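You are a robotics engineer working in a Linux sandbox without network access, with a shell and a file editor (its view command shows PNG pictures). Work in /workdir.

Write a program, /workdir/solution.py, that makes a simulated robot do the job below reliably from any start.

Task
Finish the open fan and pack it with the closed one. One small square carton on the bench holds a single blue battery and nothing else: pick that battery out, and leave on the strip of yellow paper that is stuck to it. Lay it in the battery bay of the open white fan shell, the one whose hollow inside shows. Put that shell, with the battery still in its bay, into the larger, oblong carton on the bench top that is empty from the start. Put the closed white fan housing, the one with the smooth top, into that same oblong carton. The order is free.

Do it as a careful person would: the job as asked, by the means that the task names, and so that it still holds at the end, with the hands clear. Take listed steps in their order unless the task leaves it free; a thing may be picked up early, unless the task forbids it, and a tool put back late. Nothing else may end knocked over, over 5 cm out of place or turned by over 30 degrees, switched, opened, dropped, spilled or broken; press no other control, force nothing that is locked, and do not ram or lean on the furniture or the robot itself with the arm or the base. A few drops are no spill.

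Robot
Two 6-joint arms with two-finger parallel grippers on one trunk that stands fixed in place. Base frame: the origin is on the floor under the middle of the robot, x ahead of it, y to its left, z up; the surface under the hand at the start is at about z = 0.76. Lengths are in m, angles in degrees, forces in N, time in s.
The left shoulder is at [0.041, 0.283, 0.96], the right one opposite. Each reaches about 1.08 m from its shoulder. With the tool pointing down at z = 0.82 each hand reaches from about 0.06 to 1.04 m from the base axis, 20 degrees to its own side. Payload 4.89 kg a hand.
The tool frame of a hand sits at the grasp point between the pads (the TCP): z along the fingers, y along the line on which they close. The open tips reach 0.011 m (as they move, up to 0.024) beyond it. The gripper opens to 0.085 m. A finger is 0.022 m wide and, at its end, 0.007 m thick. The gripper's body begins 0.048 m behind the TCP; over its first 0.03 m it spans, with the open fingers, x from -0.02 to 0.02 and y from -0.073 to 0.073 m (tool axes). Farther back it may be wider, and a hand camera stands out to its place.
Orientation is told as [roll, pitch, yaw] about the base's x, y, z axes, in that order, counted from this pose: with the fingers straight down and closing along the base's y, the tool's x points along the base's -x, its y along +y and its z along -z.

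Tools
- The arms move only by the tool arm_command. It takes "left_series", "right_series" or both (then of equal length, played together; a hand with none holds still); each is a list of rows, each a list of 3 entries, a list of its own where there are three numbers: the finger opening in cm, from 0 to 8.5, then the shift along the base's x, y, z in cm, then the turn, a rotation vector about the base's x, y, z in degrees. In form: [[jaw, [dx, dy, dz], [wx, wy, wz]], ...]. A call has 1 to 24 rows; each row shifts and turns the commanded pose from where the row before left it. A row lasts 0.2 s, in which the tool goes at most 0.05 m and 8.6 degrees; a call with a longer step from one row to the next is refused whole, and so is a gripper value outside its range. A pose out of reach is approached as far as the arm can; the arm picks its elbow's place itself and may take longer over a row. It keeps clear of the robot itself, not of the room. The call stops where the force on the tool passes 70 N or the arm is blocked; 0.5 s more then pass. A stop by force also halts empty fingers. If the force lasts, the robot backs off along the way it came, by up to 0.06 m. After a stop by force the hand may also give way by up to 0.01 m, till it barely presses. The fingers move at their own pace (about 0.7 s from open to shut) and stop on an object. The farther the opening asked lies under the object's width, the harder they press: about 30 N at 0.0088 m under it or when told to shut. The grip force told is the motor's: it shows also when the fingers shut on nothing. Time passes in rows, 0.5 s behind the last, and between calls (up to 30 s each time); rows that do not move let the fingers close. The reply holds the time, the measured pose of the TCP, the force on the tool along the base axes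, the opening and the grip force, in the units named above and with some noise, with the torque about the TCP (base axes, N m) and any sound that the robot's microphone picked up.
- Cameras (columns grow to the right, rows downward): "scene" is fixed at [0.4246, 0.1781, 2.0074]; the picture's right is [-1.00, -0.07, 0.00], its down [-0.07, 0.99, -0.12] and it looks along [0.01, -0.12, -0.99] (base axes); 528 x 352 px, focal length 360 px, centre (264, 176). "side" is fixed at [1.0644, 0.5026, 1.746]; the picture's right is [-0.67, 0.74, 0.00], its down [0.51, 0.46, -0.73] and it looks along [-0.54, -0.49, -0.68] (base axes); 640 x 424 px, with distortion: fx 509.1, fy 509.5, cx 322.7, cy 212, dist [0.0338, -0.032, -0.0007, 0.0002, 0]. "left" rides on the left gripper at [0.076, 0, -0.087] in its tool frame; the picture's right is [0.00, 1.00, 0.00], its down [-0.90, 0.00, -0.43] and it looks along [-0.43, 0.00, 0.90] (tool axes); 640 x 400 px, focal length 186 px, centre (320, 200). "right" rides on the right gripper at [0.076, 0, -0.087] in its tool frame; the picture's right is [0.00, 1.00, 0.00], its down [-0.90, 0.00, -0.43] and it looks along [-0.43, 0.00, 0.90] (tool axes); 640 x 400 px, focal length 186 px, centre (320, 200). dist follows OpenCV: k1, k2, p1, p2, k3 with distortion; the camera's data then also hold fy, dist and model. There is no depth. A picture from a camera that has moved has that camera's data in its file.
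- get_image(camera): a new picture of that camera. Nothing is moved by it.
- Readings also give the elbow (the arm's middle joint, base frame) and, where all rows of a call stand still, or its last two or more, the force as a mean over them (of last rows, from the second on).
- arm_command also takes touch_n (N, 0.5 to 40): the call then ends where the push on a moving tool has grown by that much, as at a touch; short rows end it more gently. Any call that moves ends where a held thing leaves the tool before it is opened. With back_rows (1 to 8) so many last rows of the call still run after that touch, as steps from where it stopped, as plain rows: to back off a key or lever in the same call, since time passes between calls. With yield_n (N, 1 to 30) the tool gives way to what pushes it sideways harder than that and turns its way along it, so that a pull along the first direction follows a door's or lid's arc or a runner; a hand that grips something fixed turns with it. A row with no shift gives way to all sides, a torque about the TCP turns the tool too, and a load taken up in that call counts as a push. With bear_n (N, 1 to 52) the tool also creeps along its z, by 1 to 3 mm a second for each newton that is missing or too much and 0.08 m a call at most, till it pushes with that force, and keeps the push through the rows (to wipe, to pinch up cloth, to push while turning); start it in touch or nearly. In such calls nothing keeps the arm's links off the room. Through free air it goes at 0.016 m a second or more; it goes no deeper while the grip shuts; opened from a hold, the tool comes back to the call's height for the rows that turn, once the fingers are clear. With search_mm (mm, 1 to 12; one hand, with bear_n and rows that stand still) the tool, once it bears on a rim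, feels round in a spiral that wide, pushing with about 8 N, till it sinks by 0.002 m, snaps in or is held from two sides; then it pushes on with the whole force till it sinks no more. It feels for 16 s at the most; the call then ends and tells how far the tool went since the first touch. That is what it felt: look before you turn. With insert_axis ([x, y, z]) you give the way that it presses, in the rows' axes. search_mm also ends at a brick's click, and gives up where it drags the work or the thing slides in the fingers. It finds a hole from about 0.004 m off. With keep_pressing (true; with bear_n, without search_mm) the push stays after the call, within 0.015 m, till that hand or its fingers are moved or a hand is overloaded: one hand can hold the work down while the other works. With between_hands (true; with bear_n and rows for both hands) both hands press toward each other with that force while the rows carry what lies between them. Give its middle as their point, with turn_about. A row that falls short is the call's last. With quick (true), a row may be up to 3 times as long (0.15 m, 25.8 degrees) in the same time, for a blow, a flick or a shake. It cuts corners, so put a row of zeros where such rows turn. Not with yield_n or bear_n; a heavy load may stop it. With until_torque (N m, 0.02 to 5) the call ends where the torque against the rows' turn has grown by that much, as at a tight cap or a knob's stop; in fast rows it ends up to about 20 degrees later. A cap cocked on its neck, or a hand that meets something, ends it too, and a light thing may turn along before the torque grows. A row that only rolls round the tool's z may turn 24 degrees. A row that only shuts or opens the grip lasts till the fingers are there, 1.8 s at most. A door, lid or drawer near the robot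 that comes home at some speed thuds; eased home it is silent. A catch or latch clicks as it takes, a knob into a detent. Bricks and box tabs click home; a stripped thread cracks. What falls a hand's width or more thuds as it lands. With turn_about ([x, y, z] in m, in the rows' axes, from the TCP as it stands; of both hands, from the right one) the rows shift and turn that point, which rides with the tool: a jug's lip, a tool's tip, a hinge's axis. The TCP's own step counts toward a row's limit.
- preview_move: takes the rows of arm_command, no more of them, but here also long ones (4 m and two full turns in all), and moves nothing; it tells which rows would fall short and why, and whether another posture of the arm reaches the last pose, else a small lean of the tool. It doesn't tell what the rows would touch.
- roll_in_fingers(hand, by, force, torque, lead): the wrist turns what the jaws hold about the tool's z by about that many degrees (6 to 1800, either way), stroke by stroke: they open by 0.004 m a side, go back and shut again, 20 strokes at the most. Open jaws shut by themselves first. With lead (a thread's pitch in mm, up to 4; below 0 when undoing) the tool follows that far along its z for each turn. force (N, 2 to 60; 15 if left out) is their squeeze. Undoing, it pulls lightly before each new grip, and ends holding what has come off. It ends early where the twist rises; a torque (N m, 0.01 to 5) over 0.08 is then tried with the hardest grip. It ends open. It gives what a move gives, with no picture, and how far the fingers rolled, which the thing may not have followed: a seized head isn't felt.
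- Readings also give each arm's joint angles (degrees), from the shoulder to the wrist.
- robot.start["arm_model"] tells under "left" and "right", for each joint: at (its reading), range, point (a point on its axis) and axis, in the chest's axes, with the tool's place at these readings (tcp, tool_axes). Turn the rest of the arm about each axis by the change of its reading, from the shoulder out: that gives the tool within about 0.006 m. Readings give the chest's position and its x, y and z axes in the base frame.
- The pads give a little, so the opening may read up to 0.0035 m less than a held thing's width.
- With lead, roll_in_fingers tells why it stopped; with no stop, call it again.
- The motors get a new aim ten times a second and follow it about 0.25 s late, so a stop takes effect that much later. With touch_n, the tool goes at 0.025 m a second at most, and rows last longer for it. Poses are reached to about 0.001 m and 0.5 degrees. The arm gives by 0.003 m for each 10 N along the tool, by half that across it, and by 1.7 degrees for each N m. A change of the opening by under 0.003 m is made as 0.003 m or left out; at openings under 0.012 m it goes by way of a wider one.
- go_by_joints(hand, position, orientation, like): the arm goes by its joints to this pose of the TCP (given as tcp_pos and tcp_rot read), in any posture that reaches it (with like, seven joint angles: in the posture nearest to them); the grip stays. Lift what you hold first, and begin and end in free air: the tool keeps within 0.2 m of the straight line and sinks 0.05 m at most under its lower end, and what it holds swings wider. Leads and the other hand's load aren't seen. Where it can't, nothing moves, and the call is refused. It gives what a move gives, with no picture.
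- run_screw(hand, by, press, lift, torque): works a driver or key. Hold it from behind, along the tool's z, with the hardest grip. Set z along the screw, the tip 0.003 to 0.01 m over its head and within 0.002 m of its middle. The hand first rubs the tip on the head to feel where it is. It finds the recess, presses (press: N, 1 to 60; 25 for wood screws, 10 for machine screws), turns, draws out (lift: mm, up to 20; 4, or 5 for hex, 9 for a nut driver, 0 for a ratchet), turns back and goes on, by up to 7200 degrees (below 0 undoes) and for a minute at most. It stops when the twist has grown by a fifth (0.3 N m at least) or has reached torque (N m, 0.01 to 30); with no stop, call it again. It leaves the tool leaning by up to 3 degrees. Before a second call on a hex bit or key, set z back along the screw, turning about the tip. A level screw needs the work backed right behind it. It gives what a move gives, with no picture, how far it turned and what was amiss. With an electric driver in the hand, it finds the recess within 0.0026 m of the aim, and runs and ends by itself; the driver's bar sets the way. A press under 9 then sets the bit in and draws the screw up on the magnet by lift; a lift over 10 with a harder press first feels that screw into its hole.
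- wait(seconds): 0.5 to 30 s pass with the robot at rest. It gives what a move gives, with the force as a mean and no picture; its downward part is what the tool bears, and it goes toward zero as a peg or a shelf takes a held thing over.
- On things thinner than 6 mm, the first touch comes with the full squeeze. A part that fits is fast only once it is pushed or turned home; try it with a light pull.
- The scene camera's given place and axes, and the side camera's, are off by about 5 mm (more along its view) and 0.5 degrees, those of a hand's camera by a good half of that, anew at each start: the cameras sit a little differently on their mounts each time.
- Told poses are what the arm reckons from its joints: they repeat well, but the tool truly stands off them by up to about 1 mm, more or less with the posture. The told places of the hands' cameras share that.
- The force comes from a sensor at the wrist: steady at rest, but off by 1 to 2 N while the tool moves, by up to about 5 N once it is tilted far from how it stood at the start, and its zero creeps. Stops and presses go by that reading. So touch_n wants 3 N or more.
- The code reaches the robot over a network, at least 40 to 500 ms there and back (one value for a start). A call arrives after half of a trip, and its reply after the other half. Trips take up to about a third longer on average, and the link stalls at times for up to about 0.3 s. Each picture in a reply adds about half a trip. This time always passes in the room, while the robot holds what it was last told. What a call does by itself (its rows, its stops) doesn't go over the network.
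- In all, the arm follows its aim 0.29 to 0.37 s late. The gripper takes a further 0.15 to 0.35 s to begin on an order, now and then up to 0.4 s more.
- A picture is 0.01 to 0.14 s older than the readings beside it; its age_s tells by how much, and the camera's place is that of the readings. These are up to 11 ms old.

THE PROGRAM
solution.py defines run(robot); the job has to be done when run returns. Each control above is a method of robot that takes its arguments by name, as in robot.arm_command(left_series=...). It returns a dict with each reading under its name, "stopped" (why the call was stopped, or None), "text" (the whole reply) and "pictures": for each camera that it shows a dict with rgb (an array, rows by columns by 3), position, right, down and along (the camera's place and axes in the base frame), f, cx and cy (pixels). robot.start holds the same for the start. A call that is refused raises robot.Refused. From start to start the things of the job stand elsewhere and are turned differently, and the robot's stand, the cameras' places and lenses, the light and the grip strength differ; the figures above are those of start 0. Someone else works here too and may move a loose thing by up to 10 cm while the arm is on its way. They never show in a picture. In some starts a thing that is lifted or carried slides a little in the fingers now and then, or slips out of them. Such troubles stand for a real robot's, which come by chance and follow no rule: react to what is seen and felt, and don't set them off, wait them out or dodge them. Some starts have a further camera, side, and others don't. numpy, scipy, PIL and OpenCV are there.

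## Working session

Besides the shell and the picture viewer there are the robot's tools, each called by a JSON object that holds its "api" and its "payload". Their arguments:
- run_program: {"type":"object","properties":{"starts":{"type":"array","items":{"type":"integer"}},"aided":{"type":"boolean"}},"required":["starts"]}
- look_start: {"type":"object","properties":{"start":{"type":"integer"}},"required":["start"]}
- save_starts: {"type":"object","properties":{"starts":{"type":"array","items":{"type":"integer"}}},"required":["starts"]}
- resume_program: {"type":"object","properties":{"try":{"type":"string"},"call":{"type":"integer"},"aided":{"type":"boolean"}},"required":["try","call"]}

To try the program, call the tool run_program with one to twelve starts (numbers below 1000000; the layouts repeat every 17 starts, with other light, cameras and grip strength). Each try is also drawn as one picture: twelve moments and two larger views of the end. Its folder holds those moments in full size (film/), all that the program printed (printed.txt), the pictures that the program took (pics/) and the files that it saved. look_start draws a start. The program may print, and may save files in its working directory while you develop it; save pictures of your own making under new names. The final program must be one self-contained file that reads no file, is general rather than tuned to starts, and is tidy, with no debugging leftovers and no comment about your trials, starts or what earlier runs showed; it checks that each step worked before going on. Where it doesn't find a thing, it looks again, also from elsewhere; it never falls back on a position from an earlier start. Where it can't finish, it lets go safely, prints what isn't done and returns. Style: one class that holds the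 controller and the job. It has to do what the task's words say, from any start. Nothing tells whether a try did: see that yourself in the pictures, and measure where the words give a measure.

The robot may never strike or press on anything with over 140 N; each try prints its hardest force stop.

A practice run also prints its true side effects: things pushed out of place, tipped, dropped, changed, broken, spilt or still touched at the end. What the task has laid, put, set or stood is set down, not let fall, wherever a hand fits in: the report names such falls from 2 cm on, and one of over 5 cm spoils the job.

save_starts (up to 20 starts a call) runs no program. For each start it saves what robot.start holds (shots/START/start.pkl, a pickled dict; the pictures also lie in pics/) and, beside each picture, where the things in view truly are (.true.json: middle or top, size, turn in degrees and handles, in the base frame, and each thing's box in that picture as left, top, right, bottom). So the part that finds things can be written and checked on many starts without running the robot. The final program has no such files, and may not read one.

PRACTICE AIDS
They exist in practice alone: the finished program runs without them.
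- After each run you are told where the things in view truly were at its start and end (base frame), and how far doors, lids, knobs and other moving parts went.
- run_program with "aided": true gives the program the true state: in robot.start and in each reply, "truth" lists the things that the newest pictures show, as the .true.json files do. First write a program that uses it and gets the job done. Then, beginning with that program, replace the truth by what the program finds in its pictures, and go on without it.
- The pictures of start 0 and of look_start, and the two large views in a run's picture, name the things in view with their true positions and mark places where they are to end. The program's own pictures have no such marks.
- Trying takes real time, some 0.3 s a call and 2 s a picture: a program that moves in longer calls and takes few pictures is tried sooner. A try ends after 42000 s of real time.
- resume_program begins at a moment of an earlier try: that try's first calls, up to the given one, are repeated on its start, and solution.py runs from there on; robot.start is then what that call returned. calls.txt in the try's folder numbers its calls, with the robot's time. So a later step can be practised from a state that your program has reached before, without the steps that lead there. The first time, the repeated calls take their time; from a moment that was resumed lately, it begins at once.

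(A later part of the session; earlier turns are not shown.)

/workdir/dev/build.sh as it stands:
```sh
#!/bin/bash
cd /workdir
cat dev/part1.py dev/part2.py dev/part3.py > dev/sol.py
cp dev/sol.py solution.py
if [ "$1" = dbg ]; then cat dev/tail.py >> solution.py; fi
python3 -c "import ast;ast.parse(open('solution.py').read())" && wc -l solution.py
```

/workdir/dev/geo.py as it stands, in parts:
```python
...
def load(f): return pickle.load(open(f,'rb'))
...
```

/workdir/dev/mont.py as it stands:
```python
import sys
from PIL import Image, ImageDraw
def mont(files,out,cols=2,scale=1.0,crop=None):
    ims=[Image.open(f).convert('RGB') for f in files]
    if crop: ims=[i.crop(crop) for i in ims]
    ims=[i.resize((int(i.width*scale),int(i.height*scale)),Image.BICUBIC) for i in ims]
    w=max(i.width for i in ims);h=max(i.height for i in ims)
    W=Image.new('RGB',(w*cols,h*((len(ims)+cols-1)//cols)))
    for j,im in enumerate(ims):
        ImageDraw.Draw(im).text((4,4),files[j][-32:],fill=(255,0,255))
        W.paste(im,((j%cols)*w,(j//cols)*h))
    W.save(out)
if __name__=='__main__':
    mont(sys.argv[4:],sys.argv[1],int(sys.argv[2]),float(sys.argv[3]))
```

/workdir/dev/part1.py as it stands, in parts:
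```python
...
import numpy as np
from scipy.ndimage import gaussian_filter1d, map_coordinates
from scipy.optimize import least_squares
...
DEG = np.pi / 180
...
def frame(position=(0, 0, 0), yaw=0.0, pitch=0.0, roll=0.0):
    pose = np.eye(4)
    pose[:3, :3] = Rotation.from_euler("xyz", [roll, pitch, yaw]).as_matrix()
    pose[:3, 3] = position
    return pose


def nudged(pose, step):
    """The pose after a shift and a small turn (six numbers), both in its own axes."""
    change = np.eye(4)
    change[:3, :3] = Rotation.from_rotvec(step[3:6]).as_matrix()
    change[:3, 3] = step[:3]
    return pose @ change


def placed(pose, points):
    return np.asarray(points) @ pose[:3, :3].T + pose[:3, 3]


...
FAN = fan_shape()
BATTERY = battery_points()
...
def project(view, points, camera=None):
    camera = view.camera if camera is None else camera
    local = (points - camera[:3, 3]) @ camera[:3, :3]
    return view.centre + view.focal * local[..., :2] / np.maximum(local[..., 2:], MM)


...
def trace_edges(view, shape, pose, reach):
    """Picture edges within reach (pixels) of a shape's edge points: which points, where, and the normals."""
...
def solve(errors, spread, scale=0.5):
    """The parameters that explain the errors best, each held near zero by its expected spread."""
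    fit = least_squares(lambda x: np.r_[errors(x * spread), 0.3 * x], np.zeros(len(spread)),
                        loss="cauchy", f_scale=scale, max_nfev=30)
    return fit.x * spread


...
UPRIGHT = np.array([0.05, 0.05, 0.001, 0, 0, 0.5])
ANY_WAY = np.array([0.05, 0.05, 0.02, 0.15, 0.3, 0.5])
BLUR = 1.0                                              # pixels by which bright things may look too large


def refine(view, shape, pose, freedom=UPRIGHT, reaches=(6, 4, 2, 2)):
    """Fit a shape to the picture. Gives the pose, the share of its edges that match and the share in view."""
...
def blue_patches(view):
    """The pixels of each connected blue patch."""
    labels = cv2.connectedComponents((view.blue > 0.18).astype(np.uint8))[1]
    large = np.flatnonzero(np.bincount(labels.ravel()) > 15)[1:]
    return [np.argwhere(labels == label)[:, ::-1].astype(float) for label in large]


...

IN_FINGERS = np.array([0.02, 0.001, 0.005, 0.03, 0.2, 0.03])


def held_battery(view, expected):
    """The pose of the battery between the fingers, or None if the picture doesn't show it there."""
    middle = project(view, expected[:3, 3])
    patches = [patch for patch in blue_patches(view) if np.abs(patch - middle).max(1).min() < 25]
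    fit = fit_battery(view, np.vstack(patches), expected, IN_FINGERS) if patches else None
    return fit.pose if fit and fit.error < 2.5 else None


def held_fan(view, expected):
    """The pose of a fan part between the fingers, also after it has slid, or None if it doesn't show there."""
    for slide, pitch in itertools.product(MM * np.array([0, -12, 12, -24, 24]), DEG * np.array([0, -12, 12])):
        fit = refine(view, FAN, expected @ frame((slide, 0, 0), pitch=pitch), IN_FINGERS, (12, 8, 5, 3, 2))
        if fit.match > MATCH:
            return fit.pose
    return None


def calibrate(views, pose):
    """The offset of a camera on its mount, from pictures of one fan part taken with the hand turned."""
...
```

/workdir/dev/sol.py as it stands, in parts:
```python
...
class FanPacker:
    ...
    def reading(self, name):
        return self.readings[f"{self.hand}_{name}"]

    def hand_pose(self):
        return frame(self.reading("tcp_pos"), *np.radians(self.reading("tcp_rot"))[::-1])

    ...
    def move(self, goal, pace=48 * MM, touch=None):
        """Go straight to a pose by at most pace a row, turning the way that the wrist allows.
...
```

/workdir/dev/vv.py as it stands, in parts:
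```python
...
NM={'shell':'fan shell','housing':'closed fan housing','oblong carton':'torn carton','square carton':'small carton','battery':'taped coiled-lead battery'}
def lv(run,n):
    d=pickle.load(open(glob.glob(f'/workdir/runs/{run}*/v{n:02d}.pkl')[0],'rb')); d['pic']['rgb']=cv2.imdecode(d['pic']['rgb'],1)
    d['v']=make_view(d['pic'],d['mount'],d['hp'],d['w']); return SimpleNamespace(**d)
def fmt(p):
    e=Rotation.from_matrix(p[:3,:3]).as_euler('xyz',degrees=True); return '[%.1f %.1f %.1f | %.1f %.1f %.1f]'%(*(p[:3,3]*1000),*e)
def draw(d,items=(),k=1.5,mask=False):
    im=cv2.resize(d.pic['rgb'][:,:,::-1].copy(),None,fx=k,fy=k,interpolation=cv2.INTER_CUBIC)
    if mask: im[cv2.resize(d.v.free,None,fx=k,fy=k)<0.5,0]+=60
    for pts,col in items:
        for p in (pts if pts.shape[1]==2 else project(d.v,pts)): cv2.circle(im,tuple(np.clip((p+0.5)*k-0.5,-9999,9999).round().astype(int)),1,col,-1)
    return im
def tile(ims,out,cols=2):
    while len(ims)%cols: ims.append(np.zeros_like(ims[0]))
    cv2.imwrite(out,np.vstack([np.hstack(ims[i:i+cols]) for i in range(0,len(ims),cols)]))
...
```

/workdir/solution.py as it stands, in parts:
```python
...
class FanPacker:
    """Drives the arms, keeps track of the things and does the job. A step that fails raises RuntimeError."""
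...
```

```bash
cd /workdir && cut -c1-190 runs/007_start0/log.txt; tail -22 runs/007_start0/calls.txt | cut -c1-220
```

```text
  4   8.3 LOOK 1 right [459.7 -219.9 1099.6 | -0.2 -0.1 0.0]
  4   8.3    spot shell [425.3 -9.6 760.0 | 0.0 0.0 0.6] ERR(5.2 0.7 0.0 0.6) tilt 0
  4   8.3    spot housing [876.4 -264.3 760.0 | 0.0 0.0 -73.4] ERR(-1.6 6.7 2.0 -0.4) tilt 0
  4   8.3    spot oblong carton NO
  4   8.3    spot square carton [390.5 -203.9 760.0 | 0.0 0.0 2.2] ERR(5.5 1.0 0.0 0.2) tilt 0
  6  17.7 LOOK 2 right [435.9 -63.3 889.8 | 0.1 0.1 -79.7]
  8  21.9 LOOK 3 right [480.2 -9.1 890.1 | 0.0 0.0 0.7]
 10  25.8 LOOK 4 right [433.6 44.9 890.3 | 0.2 0.1 80.8]
 10  25.8    mount [-0.3 -1.6 -6.6] [ 0.45 -0.29 -0.12] ERR(-0.1 0.3 0.0 0.3) tilt 0
 12  30.1 LOOK 5 right [461.0 160.0 1099.4 | 0.0 -0.1 0.0]
 12  30.1    spot oblong carton [365.8 319.2 760.0 | 0.0 0.0 24.2] ERR(2.7 0.8 0.0 0.2) tilt 0
 14  33.6 LOOK 6 right [378.7 325.4 970.2 | 0.0 0.0 23.9]
 14  33.6    spot oblong carton [366.8 320.7 760.0 | 0.0 0.0 24.3] ERR(1.2 -0.2 0.0 0.3) tilt 0
 16  37.0 LOOK 7 right [460.8 -10.3 890.1 | 0.0 0.2 0.6]
 16  37.0    spot shell [420.3 -9.9 760.0 | 0.0 0.0 0.3] ERR(0.2 0.4 0.0 0.3) tilt 0
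 16  37.0    seated False 
 18  39.3 LOOK 8 right [404.3 -203.1 970.0 | -0.1 -0.3 2.1]
 18  39.3    spot square carton [383.3 -205.4 760.0 | 0.0 0.0 2.2] ERR(-1.7 -0.3 0.0 0.2) tilt 0
 18  39.3    spot battery [399.8 -240.7 774.0 | 0.0 0.0 -179.4] ERR(-1.2 -0.7 0.0 0.6) tilt 0
 20  41.0 LOOK 9 right [460.3 -239.9 893.9 | -0.1 0.1 1.0]
 20  41.0    spot battery [399.5 -240.3 774.0 | 0.0 0.0 -0.2] ERR(-1.5 -0.3 0.0 -0.2) tilt 0
 20  41.0 GRIP battery right [0.0 3.4 19.1 | -10.0 0.0 0.0] open 28 w 18.0 room 12.3
 24  50.2 JAW 10.0 -> 18.2 25.0N [399.3 -237.5 793.9 | -10.0 -0.4 0.1] [-1.0, 0.3, -1.0]
 27  55.0 LOOK 10 right [460.3 -8.8 889.6 | 0.3 0.1 0.5] load [6.9 2.5 -30.6 | 9.9 -3.9 -0.5]  ERR(4.1 2.8 -10.0 -1.1) tilt 11
 27  55.0    spot shell [419.9 -9.8 760.0 | 0.0 0.0 0.4] ERR(-0.2 0.5 0.0 0.4) tilt 0
 31  61.6 LOOK 11 right [411.7 -12.2 824.0 | 0.0 3.8 0.9] load [15.5 1.5 -42.5 | 9.4 -8.0 2.2]  ERR(11.3 1.3 -23.4 2.0) tilt 11
 31  61.6    spot shell [420.4 -9.3 760.0 | 0.0 0.0 0.4] ERR(0.3 1.0 0.0 0.4) tilt 0
 33  65.0 JAW 23.0 -> 23.2 0.1N [409.1 -11.4 804.4 | 0.1 8.1 -1.5] [-0.6, 0.4, -0.6]
 37  70.8 LOOK 12 right [379.1 327.1 969.9 | 0.0 -0.2 24.3]
 37  70.8    spot oblong carton [366.9 320.6 760.0 | 0.0 0.0 24.3] ERR(1.1 -0.1 0.0 0.3) tilt 0
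 39  74.2 LOOK 13 right [460.9 -8.5 890.4 | 0.4 0.0 0.3]
 39  74.2    spot shell [420.2 -10.5 760.0 | 0.0 0.0 0.4] ERR(0.1 -0.2 0.0 0.4) tilt 0
 39  74.2    seated True [-13.7 -0.4 10.0 | 0.0 0.0 177.0]
 39  74.2 GRIP shell right [10.0 0.0 26.7 | 0.0 0.0 0.0] open 72 w 51.9 room 32.2
 42  79.3 LOOK 14 right [430.5 -10.3 814.6 | -0.3 0.1 0.8]
 42  79.3    spot shell [420.7 -9.6 760.0 | 0.0 0.0 0.4] ERR(0.6 0.7 0.0 0.4) tilt 0
 44  83.4 JAW 43.9 -> 50.5 17.4N [430.4 -10.6 786.9 | 0.2 0.2 0.3] [0.1, 0.0, -0.1]
 47  89.7 LOOK 15 right [405.6 340.2 889.6 | -0.2 0.0 -35.5] load [-9.6 0.0 -27.8 | -1.8 -0.4 0.2]  ERR(-0.1 0.0 -1.2 0.7) tilt 0
 47  89.7    spot oblong carton [367.3 321.1 760.0 | 0.0 0.0 24.3] ERR(0.6 -0.4 0.0 0.3) tilt 0
 47  89.7 PLACE [38.5 10.9 4.0 | 0.0 0.0 -60.0] room 11.0 reach True goal [405.3 340.4 791.7 | 1.8 0.4 -35.9]
 50  98.0 STOP stopped in row 9 (right hand): the force on the tool changed by as much as was asked; the commanded pose now lies on the row's line, as far along as t [405.8 341.0 791.4 | 1.5
 51  99.9 JAW 56.9 -> 57.4 0.1N [405.8 341.0 791.4 | 1.5 0.2 -36.0] [-0.4, -0.4, -0.6]
 55 105.8 LOOK 16 right [381.3 327.2 969.6 | -0.1 -0.2 24.3]
 55 105.8    spot oblong carton [366.6 320.7 760.0 | 0.0 0.0 24.3] ERR(1.3 -0.3 0.0 0.3) tilt 0
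 57 111.3 LOOK 17 right [365.9 370.5 890.5 | 0.2 0.2 144.2]
 57 111.3    spot shell [397.2 346.7 764.0 | 0.0 0.0 -36.1] ERR(-1.3 -0.9 0.0 -0.1) tilt 0
 57 111.3    seated True [-15.1 -0.6 10.0 | 0.0 0.0 176.8]
 60 121.4 LOOK 18 right [887.5 -303.0 889.8 | -0.3 0.0 -73.2]
 60 121.4    spot housing [869.4 -267.8 760.0 | 0.0 0.0 -72.5] ERR(-0.2 -1.0 2.0 0.5) tilt 0
 60 121.4 GRIP housing right [10.0 0.0 26.7 | 0.0 0.0 0.0] open 72 w 51.9 room 137.7
 63 127.1 LOOK 19 right [873.0 -276.9 814.2 | -0.3 0.0 -72.2]
 63 127.1    spot housing [869.8 -268.2 760.0 | 0.0 0.0 -72.5] ERR(0.2 -0.7 2.0 0.5) tilt 0
 65 131.2 JAW 43.9 -> 50.9 18.0N [872.2 -277.8 786.9 | 0.3 -0.1 -72.7] [-0.9, -0.2, -0.2]
 69 143.9 LOOK 20 right [328.5 302.2 889.4 | -0.2 0.0 143.5] load [-8.3 3.0 -29.6 | 5.5 2.1 -0.1]  ERR(1.3 2.7 -0.2 0.3) tilt 0
 69 143.9    spot oblong carton [367.4 321.0 760.0 | 0.0 0.0 24.3] ERR(0.5 -0.2 0.0 0.3) tilt 0
 69 143.9    spot shell [396.9 346.8 764.0 | 0.0 0.0 -35.9] ERR(-1.6 -1.0 0.0 0.1) tilt 0
 69 143.9 PLACE [-37.5 -12.6 4.0 | 0.0 0.0 120.0] room 9.7 reach True goal [332.7 298.4 794.1 | -5.5 -2.1 144.7]
 72 152.4 STOP stopped in row 7 (right hand): the force on the tool changed by as much as was asked; the commanded pose now lies on the row's line, as far along as t [332.2 298.4 794.1 | -5.
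 73 154.3 JAW 56.9 -> 56.6 0.1N [332.1 298.4 794.1 | -5.5 -2.2 144.9] [0.0, -0.9, -0.5]
 77 162.5 LOOK 21 right [381.4 327.7 970.2 | 0.0 0.1 24.5]
 77 162.5    spot oblong carton [366.8 320.8 760.0 | 0.0 0.0 24.3] ERR(1.2 -0.3 0.0 0.3) tilt 0
 79 168.2 LOOK 22 right [364.1 370.1 889.4 | 0.2 0.0 143.8]
 79 168.2    spot shell [397.1 346.9 764.0 | 0.0 0.0 -36.1] ERR(-1.5 -0.8 0.0 -0.1) tilt 0
 79 168.2    seated True [-14.9 -0.5 10.0 | 0.0 0.0 176.7]
 80 169.5 SETBACK the arm fell short of its aim
 82 174.8 LOOK 23 right [379.8 327.2 970.0 | -0.2 -0.1 24.4]
 82 174.8    spot oblong carton [366.6 320.6 760.0 | 0.0 0.0 24.3] ERR(1.5 -0.2 0.0 0.3) tilt 0
 84 180.4 LOOK 24 right [364.8 370.2 890.0 | 0.0 0.4 143.7]
 84 180.4    spot shell [397.3 346.7 764.0 | 0.0 0.0 -36.1] ERR(-1.2 -0.8 0.0 -0.1) tilt 0
 84 180.4    seated True [-15.0 -0.6 10.0 | 0.0 0.0 177.1]
 85 181.7 SETBACK the arm fell short of its aim
 87 187.0 LOOK 25 right [380.5 326.9 970.2 | 0.1 0.1 24.4]
 87 187.0    spot oblong carton [366.6 320.4 760.0 | 0.0 0.0 24.3] ERR(1.5 -0.0 0.0 0.3) tilt 0
 89 192.6 LOOK 26 right [365.0 370.4 889.5 | 0.1 -0.1 143.6]
 89 192.6    spot shell [397.2 346.7 764.0 | 0.0 0.0 -36.1] ERR(-1.3 -0.9 0.0 -0.1) tilt 0
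 89 192.6    seated True [-14.9 -0.5 10.0 | 0.0 0.0 176.8]
 90 193.9 SETBACK the arm fell short of its aim
 92 199.2 LOOK 27 right [380.6 327.0 969.5 | -0.1 0.2 24.7]
 92 199.2    spot oblong carton [366.9 320.7 760.0 | 0.0 0.0 24.3] ERR(1.2 -0.1 0.0 0.3) tilt 0
 94 204.7 LOOK 28 right [365.2 370.4 890.0 | 0.0 0.0 143.7]
 94 204.7    spot shell [397.4 346.8 764.0 | 0.0 0.0 -36.1] ERR(-1.2 -0.7 0.0 -0.1) tilt 0
 94 204.7    seated True [-14.9 -0.5 10.0 | 0.0 0.0 177.3]
 95 206.1 SETBACK the arm fell short of its aim
 97 211.4 LOOK 29 right [380.5 326.7 970.1 | -0.0 -0.1 24.4]
 97 211.4    spot oblong carton [366.9 320.8 760.0 | 0.0 0.0 24.3] ERR(1.0 -0.3 0.0 0.3) tilt 0
 99 216.9 LOOK 30 right [365.0 371.4 890.3 | 0.2 0.3 143.9]
 99 216.9    spot shell [396.9 346.6 764.0 | 0.0 0.0 -36.1] ERR(-1.5 -1.2 0.0 -0.1) tilt 0
 99 216.9    seated True [-15.1 -0.4 10.0 | 0.0 0.0 177.0]
100 218.2 SETBACK the arm fell short of its aim
101 219.5 END real 292 {'battery': True, 'shell': np.True_, 'housing': False}
80 169.5 s arm_command
81 174.8 s arm_command
82 174.9 s get_image
83 180.4 s arm_command
84 180.5 s get_image
85 181.7 s arm_command
86 187.0 s arm_command
87 187.2 s get_image
88 192.6 s arm_command
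89 192.7 s get_image
90 193.9 s arm_command
91 199.2 s arm_command
92 199.3 s get_image
93 204.7 s arm_command
94 204.9 s get_image
95 206.1 s arm_command
96 211.4 s arm_command
97 211.5 s get_image
98 216.9 s arm_command
99 217.0 s get_image
100 218.2 s arm_command
101 219.5 s arm_command
```

```bash
cd /workdir/dev && python3 - <<'EOF'
from vv import *
ims=[]
for n in (10,11):
    d=lv('007',n); t=d.truth[NM['battery']]; T=frame(t['centre']); print(t, fmt(np.linalg.inv(d.hp)@T))
    b=np.clip(d.v.blue*400,0,255).astype(np.uint8)
    im=draw(d,[(placed(T,BATTERY),(0,0,255))],4)[500:1200,1000:1560]; ims.append(im)
    ims.append(cv2.cvtColor(cv2.resize(b,None,fx=4,fy=4,interpolation=0),cv2.COLOR_GRAY2BGR)[500:1200,1000:1560])
tile(ims,'t1.png',4)
EOF
```

```text
{'name': 'taped coiled-lead battery', 'centre': [0.463, -0.009, 0.869], 'size': [0.071, 0.018, 0.019], 'yaw': 1.0, 'tilt': 11, 'foot_top_z': [0.858, 0.881]} [2.7 -0.3 -20.6 | -0.3 -0.1 -0.5]
{'name': 'taped coiled-lead battery', 'centre': [0.413, -0.012, 0.804], 'size': [0.071, 0.018, 0.019], 'yaw': 1.0, 'tilt': 11, 'foot_top_z': [0.79, 0.818]} [2.6 0.2 -19.9 | 0.1 -3.8 -0.9]
```

View /workdir/dev/t1.png

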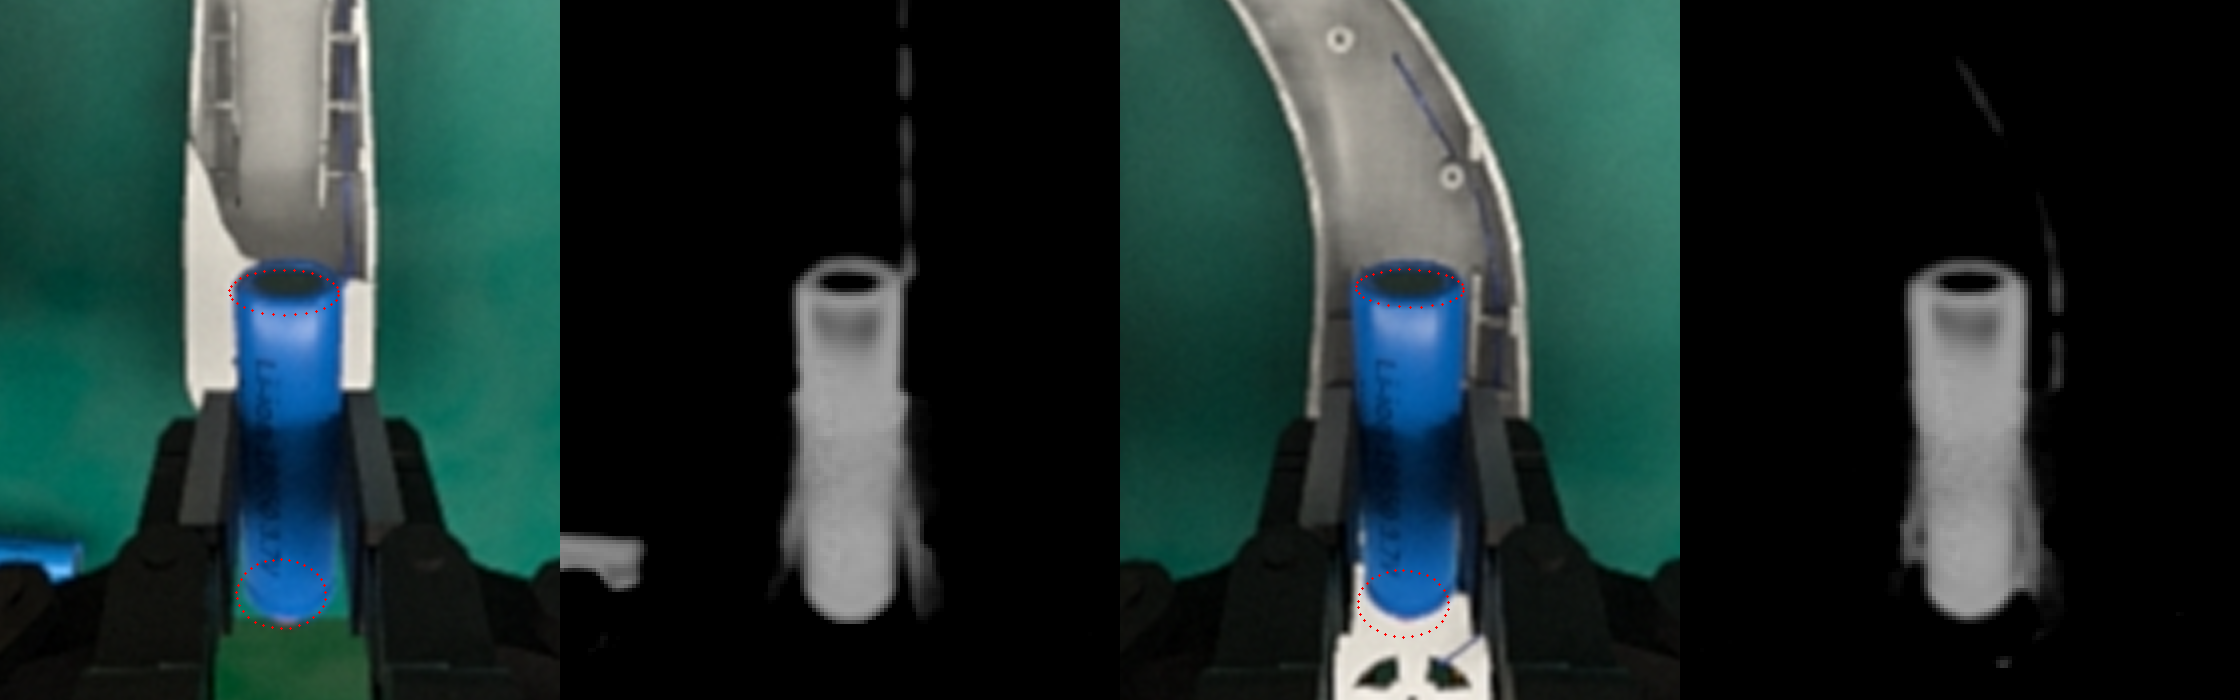

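```bash
cd /workdir && python3 - <<'EOF'
s=open('dev/part1.py').read()
a=s.index('IN_FINGERS ='); b=s.index('def held_fan')
s=s[:a]+'''def held_battery(view, expected):
    """The pose of the battery between the fingers, from the picture rows of its ends; None if they don't show."""
    column, row = np.rint(project(view, expected[:3, 3])).astype(int)
    blue = view.blue[:, column - 5:column + 6].mean(1)
    runs = label(binary_closing(blue > max(0.1, 0.35 * np.median(blue[row - 20:row + 20])), np.ones(12)))[0]
    if not runs[row]:
        return None
    ends = np.flatnonzero(runs == runs[row])[[0, -1]]

    def errors(x):
        rows = project(view, placed(nudged(expected, x), BATTERY))[:, 1]
        return ends - [rows.min(), rows.max()]

    step = solve(errors, np.array([0.02, 0, 0, 0, 0.1, 0]), 5.0)
    return nudged(expected, step) if abs(step[4]) < 25 * DEG else None


'''+s[b:]
s=s.replace("from scipy.ndimage import gaussian_filter1d, map_coordinates","from scipy.ndimage import binary_closing, gaussian_filter1d, label, map_coordinates")
s=s.replace('''    return [np.argwhere(labels == label)[:, ::-1].astype(float) for label in large]''','''    return [np.argwhere(labels == number)[:, ::-1].astype(float) for number in large]''')
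s=s.replace("labels = cv2.connectedComponents((view.blue > 0.18).astype(np.uint8))[1]","labels = label(view.blue > 0.18, np.ones((3, 3)))[0]")
s=s.replace("ANY_WAY = np.array([0.05, 0.05, 0.02, 0.15, 0.3, 0.5])\n","ANY_WAY = np.array([0.05, 0.05, 0.02, 0.15, 0.3, 0.5])\nIN_FINGERS = np.array([0.02, 0.001, 0.002, 0, 0.1, 0.03])\n")
open('dev/part1.py','w').write(s)
EOF
dev/build.sh dbg; cd dev; python3 - <<'EOF'
from vv import *
for n in (10,11):
    d=lv('007',n); p=held_battery(d.v,d.hp@frame((0,0,-.0194))); print(fmt(np.linalg.inv(d.hp)@p))
ims=[]
for n in (15,20):
    d=lv('007',n); e=d.hp@d.load[1]; t=d.truth[NM[d.load[0]]]; T=frame(t['centre'],np.radians(t['yaw']))@frame((-0.0069,0.0057,-0.0128)); print('true',fmt(np.linalg.inv(d.hp)@T),t['foot_top_z'])
    for fr in (IN_FINGERS,IN_FINGERS*[1,1,1,0,0,1]):
        f=refine(d.v,FAN,e,fr,(12,8,5,3,2)); print(fmt(np.linalg.inv(d.hp)@f.pose),round(f.match,2),round(f.shown,2))
    ed=trace_edges(d.v,FAN,f.pose,2); ims.append(draw(d,[(placed(f.pose,FAN.points),(0,0,255)),(ed.pixels,(255,128,0))],2.4,True)[:,400:1150])
tile(ims,'t1.png',2)
EOF
cd ..; cp solution.py /tmp/keep.py; cat >> solution.py <<'EOF'
def run(robot):
    J=FanPacker(robot); J.hand='right'; print(robot.start['text'][:900] if 'right_tcp_pos' in robot.start else '')
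    r=robot.wait(seconds=1); print(r['right_tcp_pos'],r['right_tcp_rot'],r['right_joint angles'])
    print(robot.preview_move(right_series=[[8.5,[0,0,11],[0,0,0]]])['text'])
    print(robot.preview_move(right_series=[[8.5,[-4,0,0],[0,0,0]]])['text'])
EOF
```

```text
1092 solution.py
[0.3 0.0 -19.4 | 0.0 3.3 0.0]
[0.4 0.0 -19.4 | 0.0 3.0 -0.0]
true [-9.6 -0.0 -26.4 | 0.2 0.0 -0.5] [0.863, 0.89]
[-9.4 0.6 -28.5 | -0.0 0.0 0.2] 1.0 0.39
[-9.4 0.6 -28.5 | 0.0 0.0 0.2] 1.0 0.39
true [-9.6 0.3 -29.2 | 0.2 0.0 -0.5] [0.86, 0.886]
[-8.3 1.4 -29.5 | -0.0 0.7 -0.1] 0.96 0.39
[-8.5 1.5 -29.0 | 0.0 0.0 0.1] 0.94 0.38
```

View /workdir/dev/t1.png

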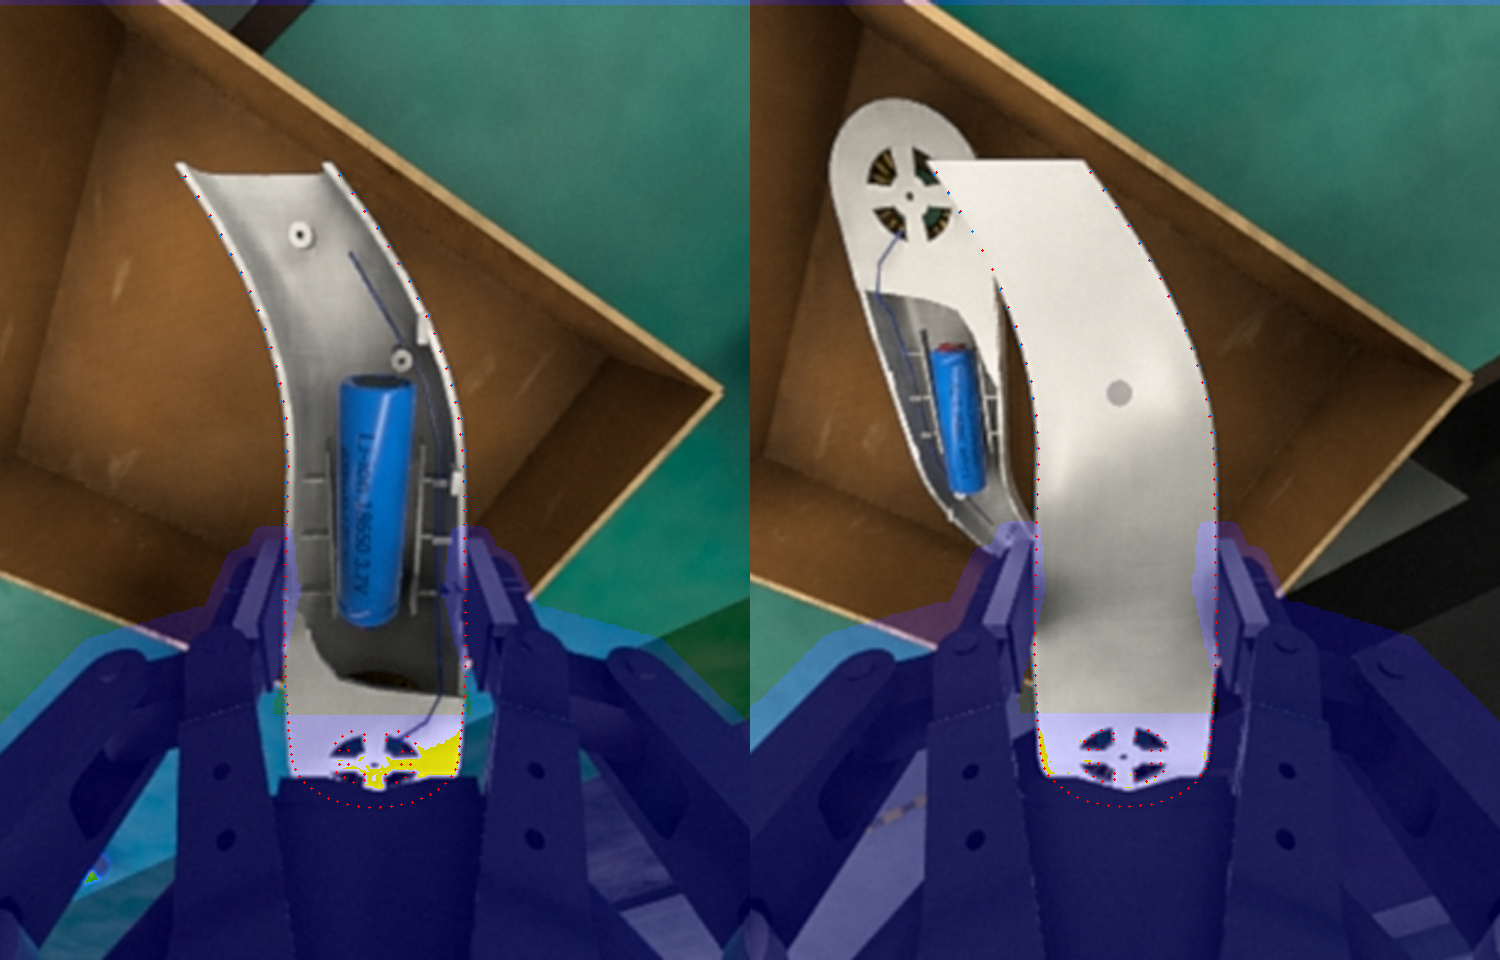

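{"api": "resume_program", "payload": {"try": "007_start0", "call": 80}}

```text
start 0: the program ran to its end; ended at 171 s after 3 calls; force stops 0; side effects: none; picture: runs/008_start0/film.png
truly, at the start (base frame, m): taped coiled-lead battery middle [0.401, -0.24, 0.774], turned 0.0 degrees; battery bay top [0.42, -0.01, 0.762], turned 0.0 degrees; fan shell middle [0.427, -0.016, 0.773], turned 0.0 degrees; torn carton middle [0.368, 0.321, 0.797], turned 114.0 degrees; closed fan housing middle [0.867, -0.276, 0.771], turned -73.0 degrees; battery lead middle [0.589, -0.269, 0.763]; battery lead middle [0.584, -0.537, 0.762]; fan wheel middle [0.497, -0.01, 0.772], turned to 0.0 degrees (shut 0.0, open 360.0); battery middle [0.491, -0.543, 0.769], turned -5.0 degrees; release sheet middle [0.44, -0.503, 0.76], its own corners [[0.392, -0.4, 0.76], [0.351, -0.575, 0.761], [0.488, -0.606, 0.762], [0.528, -0.431, 0.76]], 100% lying open; battery middle [0.494, -0.572, 0.769], turned 6.0 degrees
truly, at the end (base frame, m): taped coiled-lead battery middle [0.388, 0.353, 0.776], turned -39.0 degrees; battery bay top [0.398, 0.347, 0.766], turned -36.0 degrees; fan shell middle [0.401, 0.338, 0.777], turned -36.0 degrees; torn carton middle [0.368, 0.321, 0.797], turned 114.0 degrees; closed fan housing middle [0.338, 0.303, 0.777], turned 144.0 degrees; fan wheel middle [0.278, 0.339, 0.776], turned to -1.7 degrees (shut 0.0, open 360.0); fan wheel middle [0.46, 0.301, 0.776], turned to 0.6 degrees (shut 0.0, open 360.0); parts bin middle [0.539, 0.58, 0.793], turned -90.0 degrees
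truly, parts that move: fan wheel turns from 0 (shut) to 360 (open) degrees: 0 at the start, 0 to 0.7 on the way, 0.1 at the end; fan wheel turns from 0 (shut) to 360 (open) degrees: -0.8 at the start, -0.8 to -0.8 on the way, -0.8 at the end; fan wheel turns from 0 (shut) to 360 (open) degrees: 0.6 at the start, 0.6 to 0.6 on the way, 0.6 at the end; fan wheel turns from 0 (shut) to 360 (open) degrees: -1.7 at the start, -1.7 to -1.7 on the way, -1.7 at the end; fan wheel turns from 0 (shut) to 360 (open) degrees: -1.7 at the start, -1.7 to -1.7 on the way, -1.7 at the end; fan wheel turns from 0 (shut) to 360 (open) degrees: -1.7 at the start, -1.7 to -1.7 on the way, -1.7 at the end; fan wheel turns from 0 (shut) to 360 (open) degrees: -1.7 at the start, -1.7 to -1.7 on the way, -1.7 at the end; fan wheel turns from 0 (shut) to 360 (open) degrees: -1.7 at the start, -1.7 to -1.7 on the way, -1.7 at the end
time_s: 169.5
left_tcp_pos: [0.2503, 0.7001, 1.1003]
left_tcp_rot: [0.0, 0.0, 0.0]
left_force: [-0.2, 0.1, -0.5]
left_ft_torque: [-0.03, -0.03, -0.01]
left_gripper_width: 0.0851
left_grasp_force: 0.1
left_joint angles: [-79.1, -25.2, 0.0, 115.5, 90.3, 90.0, -79.2]
left_elbow: [0.033, 0.2411, 1.345]
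right_tcp_pos: [0.3308, 0.3404, 0.89]
right_tcp_rot: [-0.1, 0.0, 144.3]
right_force: [-0.1, 0.4, -0.9]
right_ft_torque: [-0.04, -0.01, 0.0]
right_gripper_width: 0.0851
right_grasp_force: 0.1
right_joint angles: [60.8, 48.6, 0.0, 57.5, 106.3, 90.0, -83.5]
right_elbow: [0.2091, -0.1379, 1.2411]
right hand out of reach, approached as far as the arm can: row 2 (row 2: the arm would meet the other arm; short by 0.014 m and 0.0 degrees)
right joints allow a turn about the tool's z of: [30.0, -70.0]
chest position: [-0.0001, 0.0, 0.96]
chest axes: [[1.0, 0.0, 0.0001], [0.0, 1.0, 0.0], [-0.0001, 0.0, 
[0.3307, 0.34, 0.89] [0.0, -0.1, 144.3] [60.8, 48.6, 0.0, 57.5, 106.1, 89.9, -83.5]
right hand would fall short: row 1 (row 1: the arm would meet the other arm; short by 0.021 m and 0.0 degrees; no clear posture reaches the last pose from here; it does with the tool turned by [9.0, 12.0, 0.0] degrees about the base axes)
right hand would fall short: row 1 (row 1: the arm would meet the other arm; short by 0.04 m and 0.0 degrees; no clear posture reaches the last pose from here; it does with the tool turned by [17.0, 24.0, 0.0] degrees about the base axes)
```

```bash
cd /workdir && python3 dev/mont.py dev/t1.png 3 1.0 runs/007_start0/film/05_*.png shots/{1,2,3,5,6}/pics/000_scene.png; python3 - <<'EOF'
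import json
for s in (1,2,3,5,6): print(s,json.load(open(f'/workdir/shots/{s}/pics/000_scene.json'))['position'])
EOF
```

```text
1 [0.1628, -0.7351, 1.3216]
2 [0.0497, 0.8297, 1.3871]
3 [1.0517, -0.588, 1.24]
5 [0.2254, 0.012, 1.9373]
6 [0.1863, 0.1523, 1.8643]
```

View /workdir/dev/t1.png

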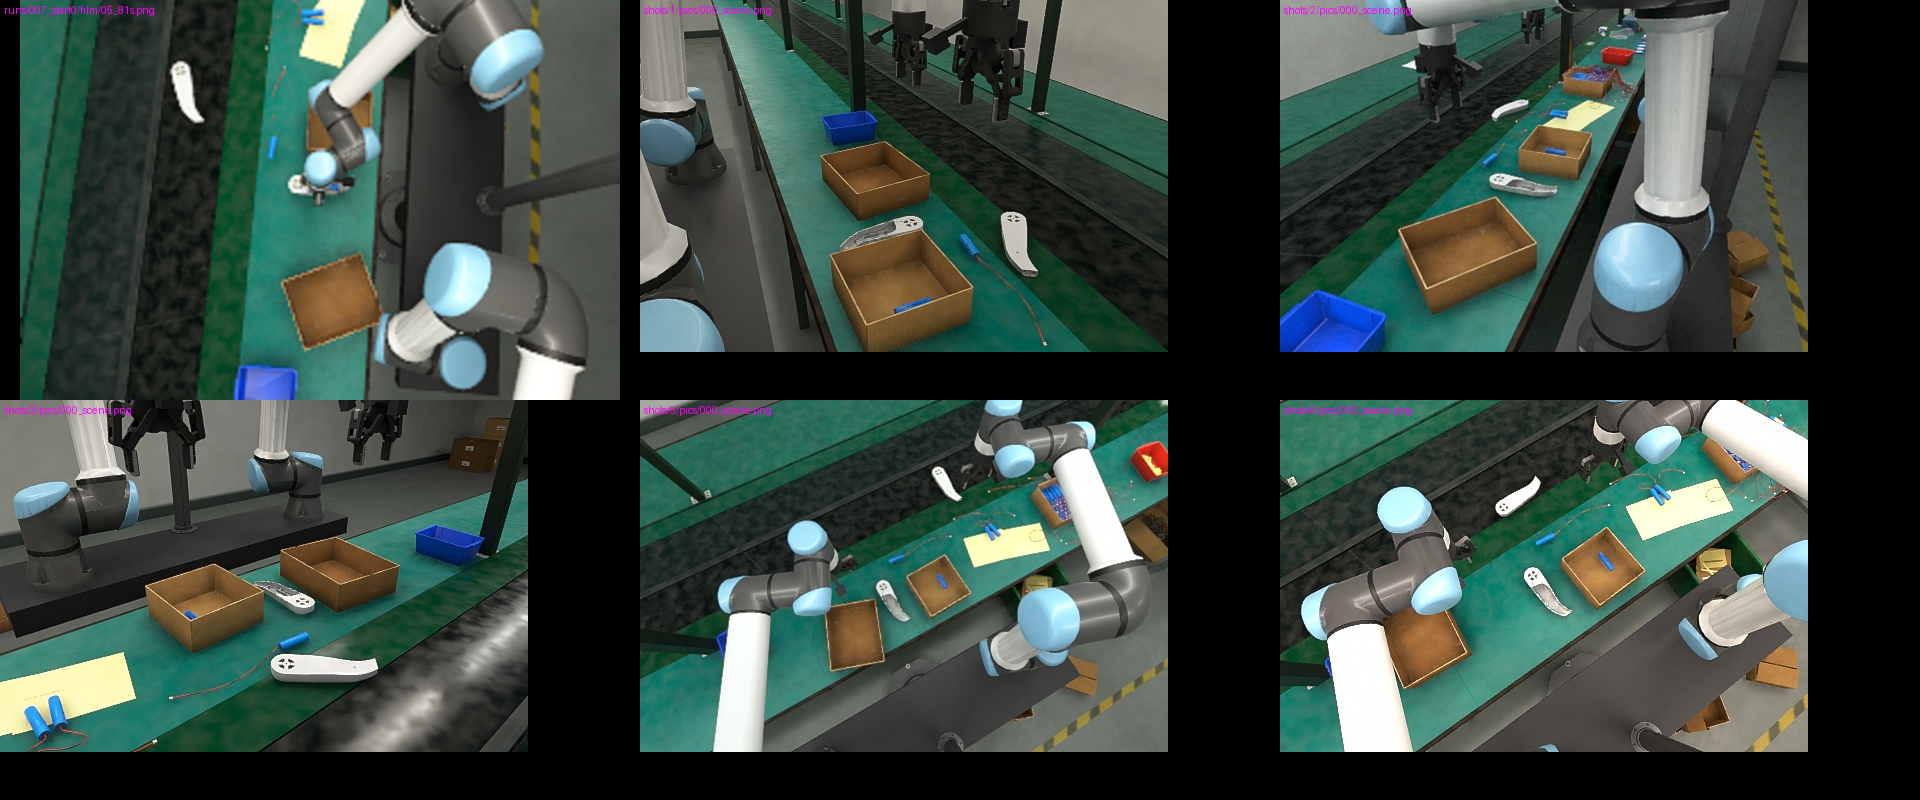

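```bash
cd /workdir && cp dev/sol.py solution.py && cat >> solution.py <<'EOF'
def run(robot):
    J=FanPacker(robot); f=open('log.txt','w')
    for name,P in (('P0',(0.25,0.7,1.1)),('P2',(0.02,0.82,1.1)),('P0',(0.25,0.7,1.1)),('P4',(0.36,0.55,1.4)),('P1',(0.42,0.45,1.42)),('P5',(0.36,0.40,1.46))):
        J.hand='left'; J.move(frame(P)); j=J.reading('joint angles'); J.hand='right'; J.move(frame((0.5,0.0,0.95),45*DEG)); c=J.hand_pose()
        print(name,j,J.readings['left_elbow'],file=f)
        if name=='P0' and f.tell()>200: continue
        for z in (0.89,1.05):
          for x in (0.28,0.33,0.40):
            line=f'{z} {x} '
            for y in (0.2,0.3,0.4):
                for yaw in ((-40,50,140,200) if z<1 else (0,)):
                    t=robot.preview_move(right_series=[[8.5,list(100*(np.array([x,y,z])-c[:3,3])),[0,0,yaw-45]]])['text']
                    line+='X' if 'other arm' in t else 'r' if 'short' in t else '.'
                line+=' '
            print(line,file=f,flush=True)
EOF
```

```text
(no output)
```

{"api": "run_program", "payload": {"starts": [0], "aided": true}}

```text
start 0: the program ran to its end; ended at 52 s after 237 calls; force stops 0; side effects: none; picture: runs/009_start0/film.png
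truly, at the start (base frame, m): taped coiled-lead battery middle [0.401, -0.24, 0.774], turned 0.0 degrees; battery bay top [0.42, -0.01, 0.762], turned 0.0 degrees; fan shell middle [0.427, -0.016, 0.773], turned 0.0 degrees; torn carton middle [0.368, 0.321, 0.797], turned 114.0 degrees; closed fan housing middle [0.867, -0.276, 0.771], turned -73.0 degrees; battery lead middle [0.589, -0.269, 0.763]; battery lead middle [0.584, -0.537, 0.762]; fan wheel middle [0.497, -0.01, 0.772], turned to 0.0 degrees (shut 0.0, open 360.0); battery middle [0.491, -0.543, 0.769], turned -5.0 degrees; release sheet middle [0.44, -0.503, 0.76], its own corners [[0.392, -0.4, 0.76], [0.351, -0.575, 0.761], [0.488, -0.606, 0.762], [0.528, -0.431, 0.76]], 100% lying open; battery middle [0.494, -0.572, 0.769], turned 6.0 degrees
truly, at the end (base frame, m): taped coiled-lead battery middle [0.401, -0.24, 0.774], turned 0.0 degrees; battery bay top [0.42, -0.01, 0.762], turned 0.0 degrees; fan shell middle [0.427, -0.016, 0.773], turned 0.0 degrees; torn carton middle [0.368, 0.321, 0.797], turned 114.0 degrees; closed fan housing middle [0.867, -0.276, 0.771], turned -73.0 degrees; fan wheel middle [0.497, -0.01, 0.772], turned to 0.0 degrees (shut 0.0, open 360.0); battery middle [0.585, -0.12, 0.769], turned -96.0 degrees; small carton middle [0.385, -0.205, 0.798], turned -88.0 degrees; battery lead middle [0.589, -0.269, 0.763]
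truly, parts that move: fan wheel turns from 0 (shut) to 360 (open) degrees: 0 at the start, 0 to 0 on the way, 0 at the end
```

```bash
cd /workdir && cat runs/009_start0/log.txt
```

```text
P0 [-79.2, -25.3, 0.0, 115.6, 90.3, 90.0, -79.2] [0.033, 0.2401, 1.344]
0.89 0.28 .... XXXX XXXX 
0.89 0.33 .... X... XX.X 
0.89 0.4 .... .... .... 
1.05 0.28 X X X 
1.05 0.33 . X X 
1.05 0.4 . . r 
P2 [-115.2, -15.2, 0.0, 109.3, 94.1, 89.9, -115.3] [0.114, 0.322, 1.37]
0.89 0.28 .... .... XXXX 
0.89 0.33 .... .... X... 
0.89 0.4 .... .... .... 
1.05 0.28 . X X 
1.05 0.33 . . X 
1.05 0.4 . . r 
P0 [-79.1, -25.3, 0.0, 115.6, 90.3, 90.1, -79.2] [0.0329, 0.24, 1.344]
P4 [-47.5, -12.2, 0.0, 59.4, 47.3, 90.0, -47.5] [0.0051, 0.3491, 1.375]
0.89 0.28 X... XXXX XXX. 
0.89 0.33 .... .... .... 
0.89 0.4 .... .... .... 
1.05 0.28 . . X 
1.05 0.33 . . . 
1.05 0.4 . . r 
P1 [-26.4, -5.3, 0.0, 49.8, 44.6, 90.2, -26.4] [0.0282, 0.396, 1.383]
0.89 0.28 .... .... .... 
0.89 0.33 .... .... .... 
0.89 0.4 .... .... .... 
1.05 0.28 . . . 
1.05 0.33 . . r 
1.05 0.4 . . r 
P5 [-22.6, -7.8, 0.0, 42.9, 35.3, 90.0, -22.6] [0.011, 0.392, 1.381]
0.89 0.28 .... .... .... 
0.89 0.33 .... .... .... 
0.89 0.4 .... .... .... 
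1.05 0.28 . . . 
1.05 0.33 . . r 
1.05 0.4 . . r 
```

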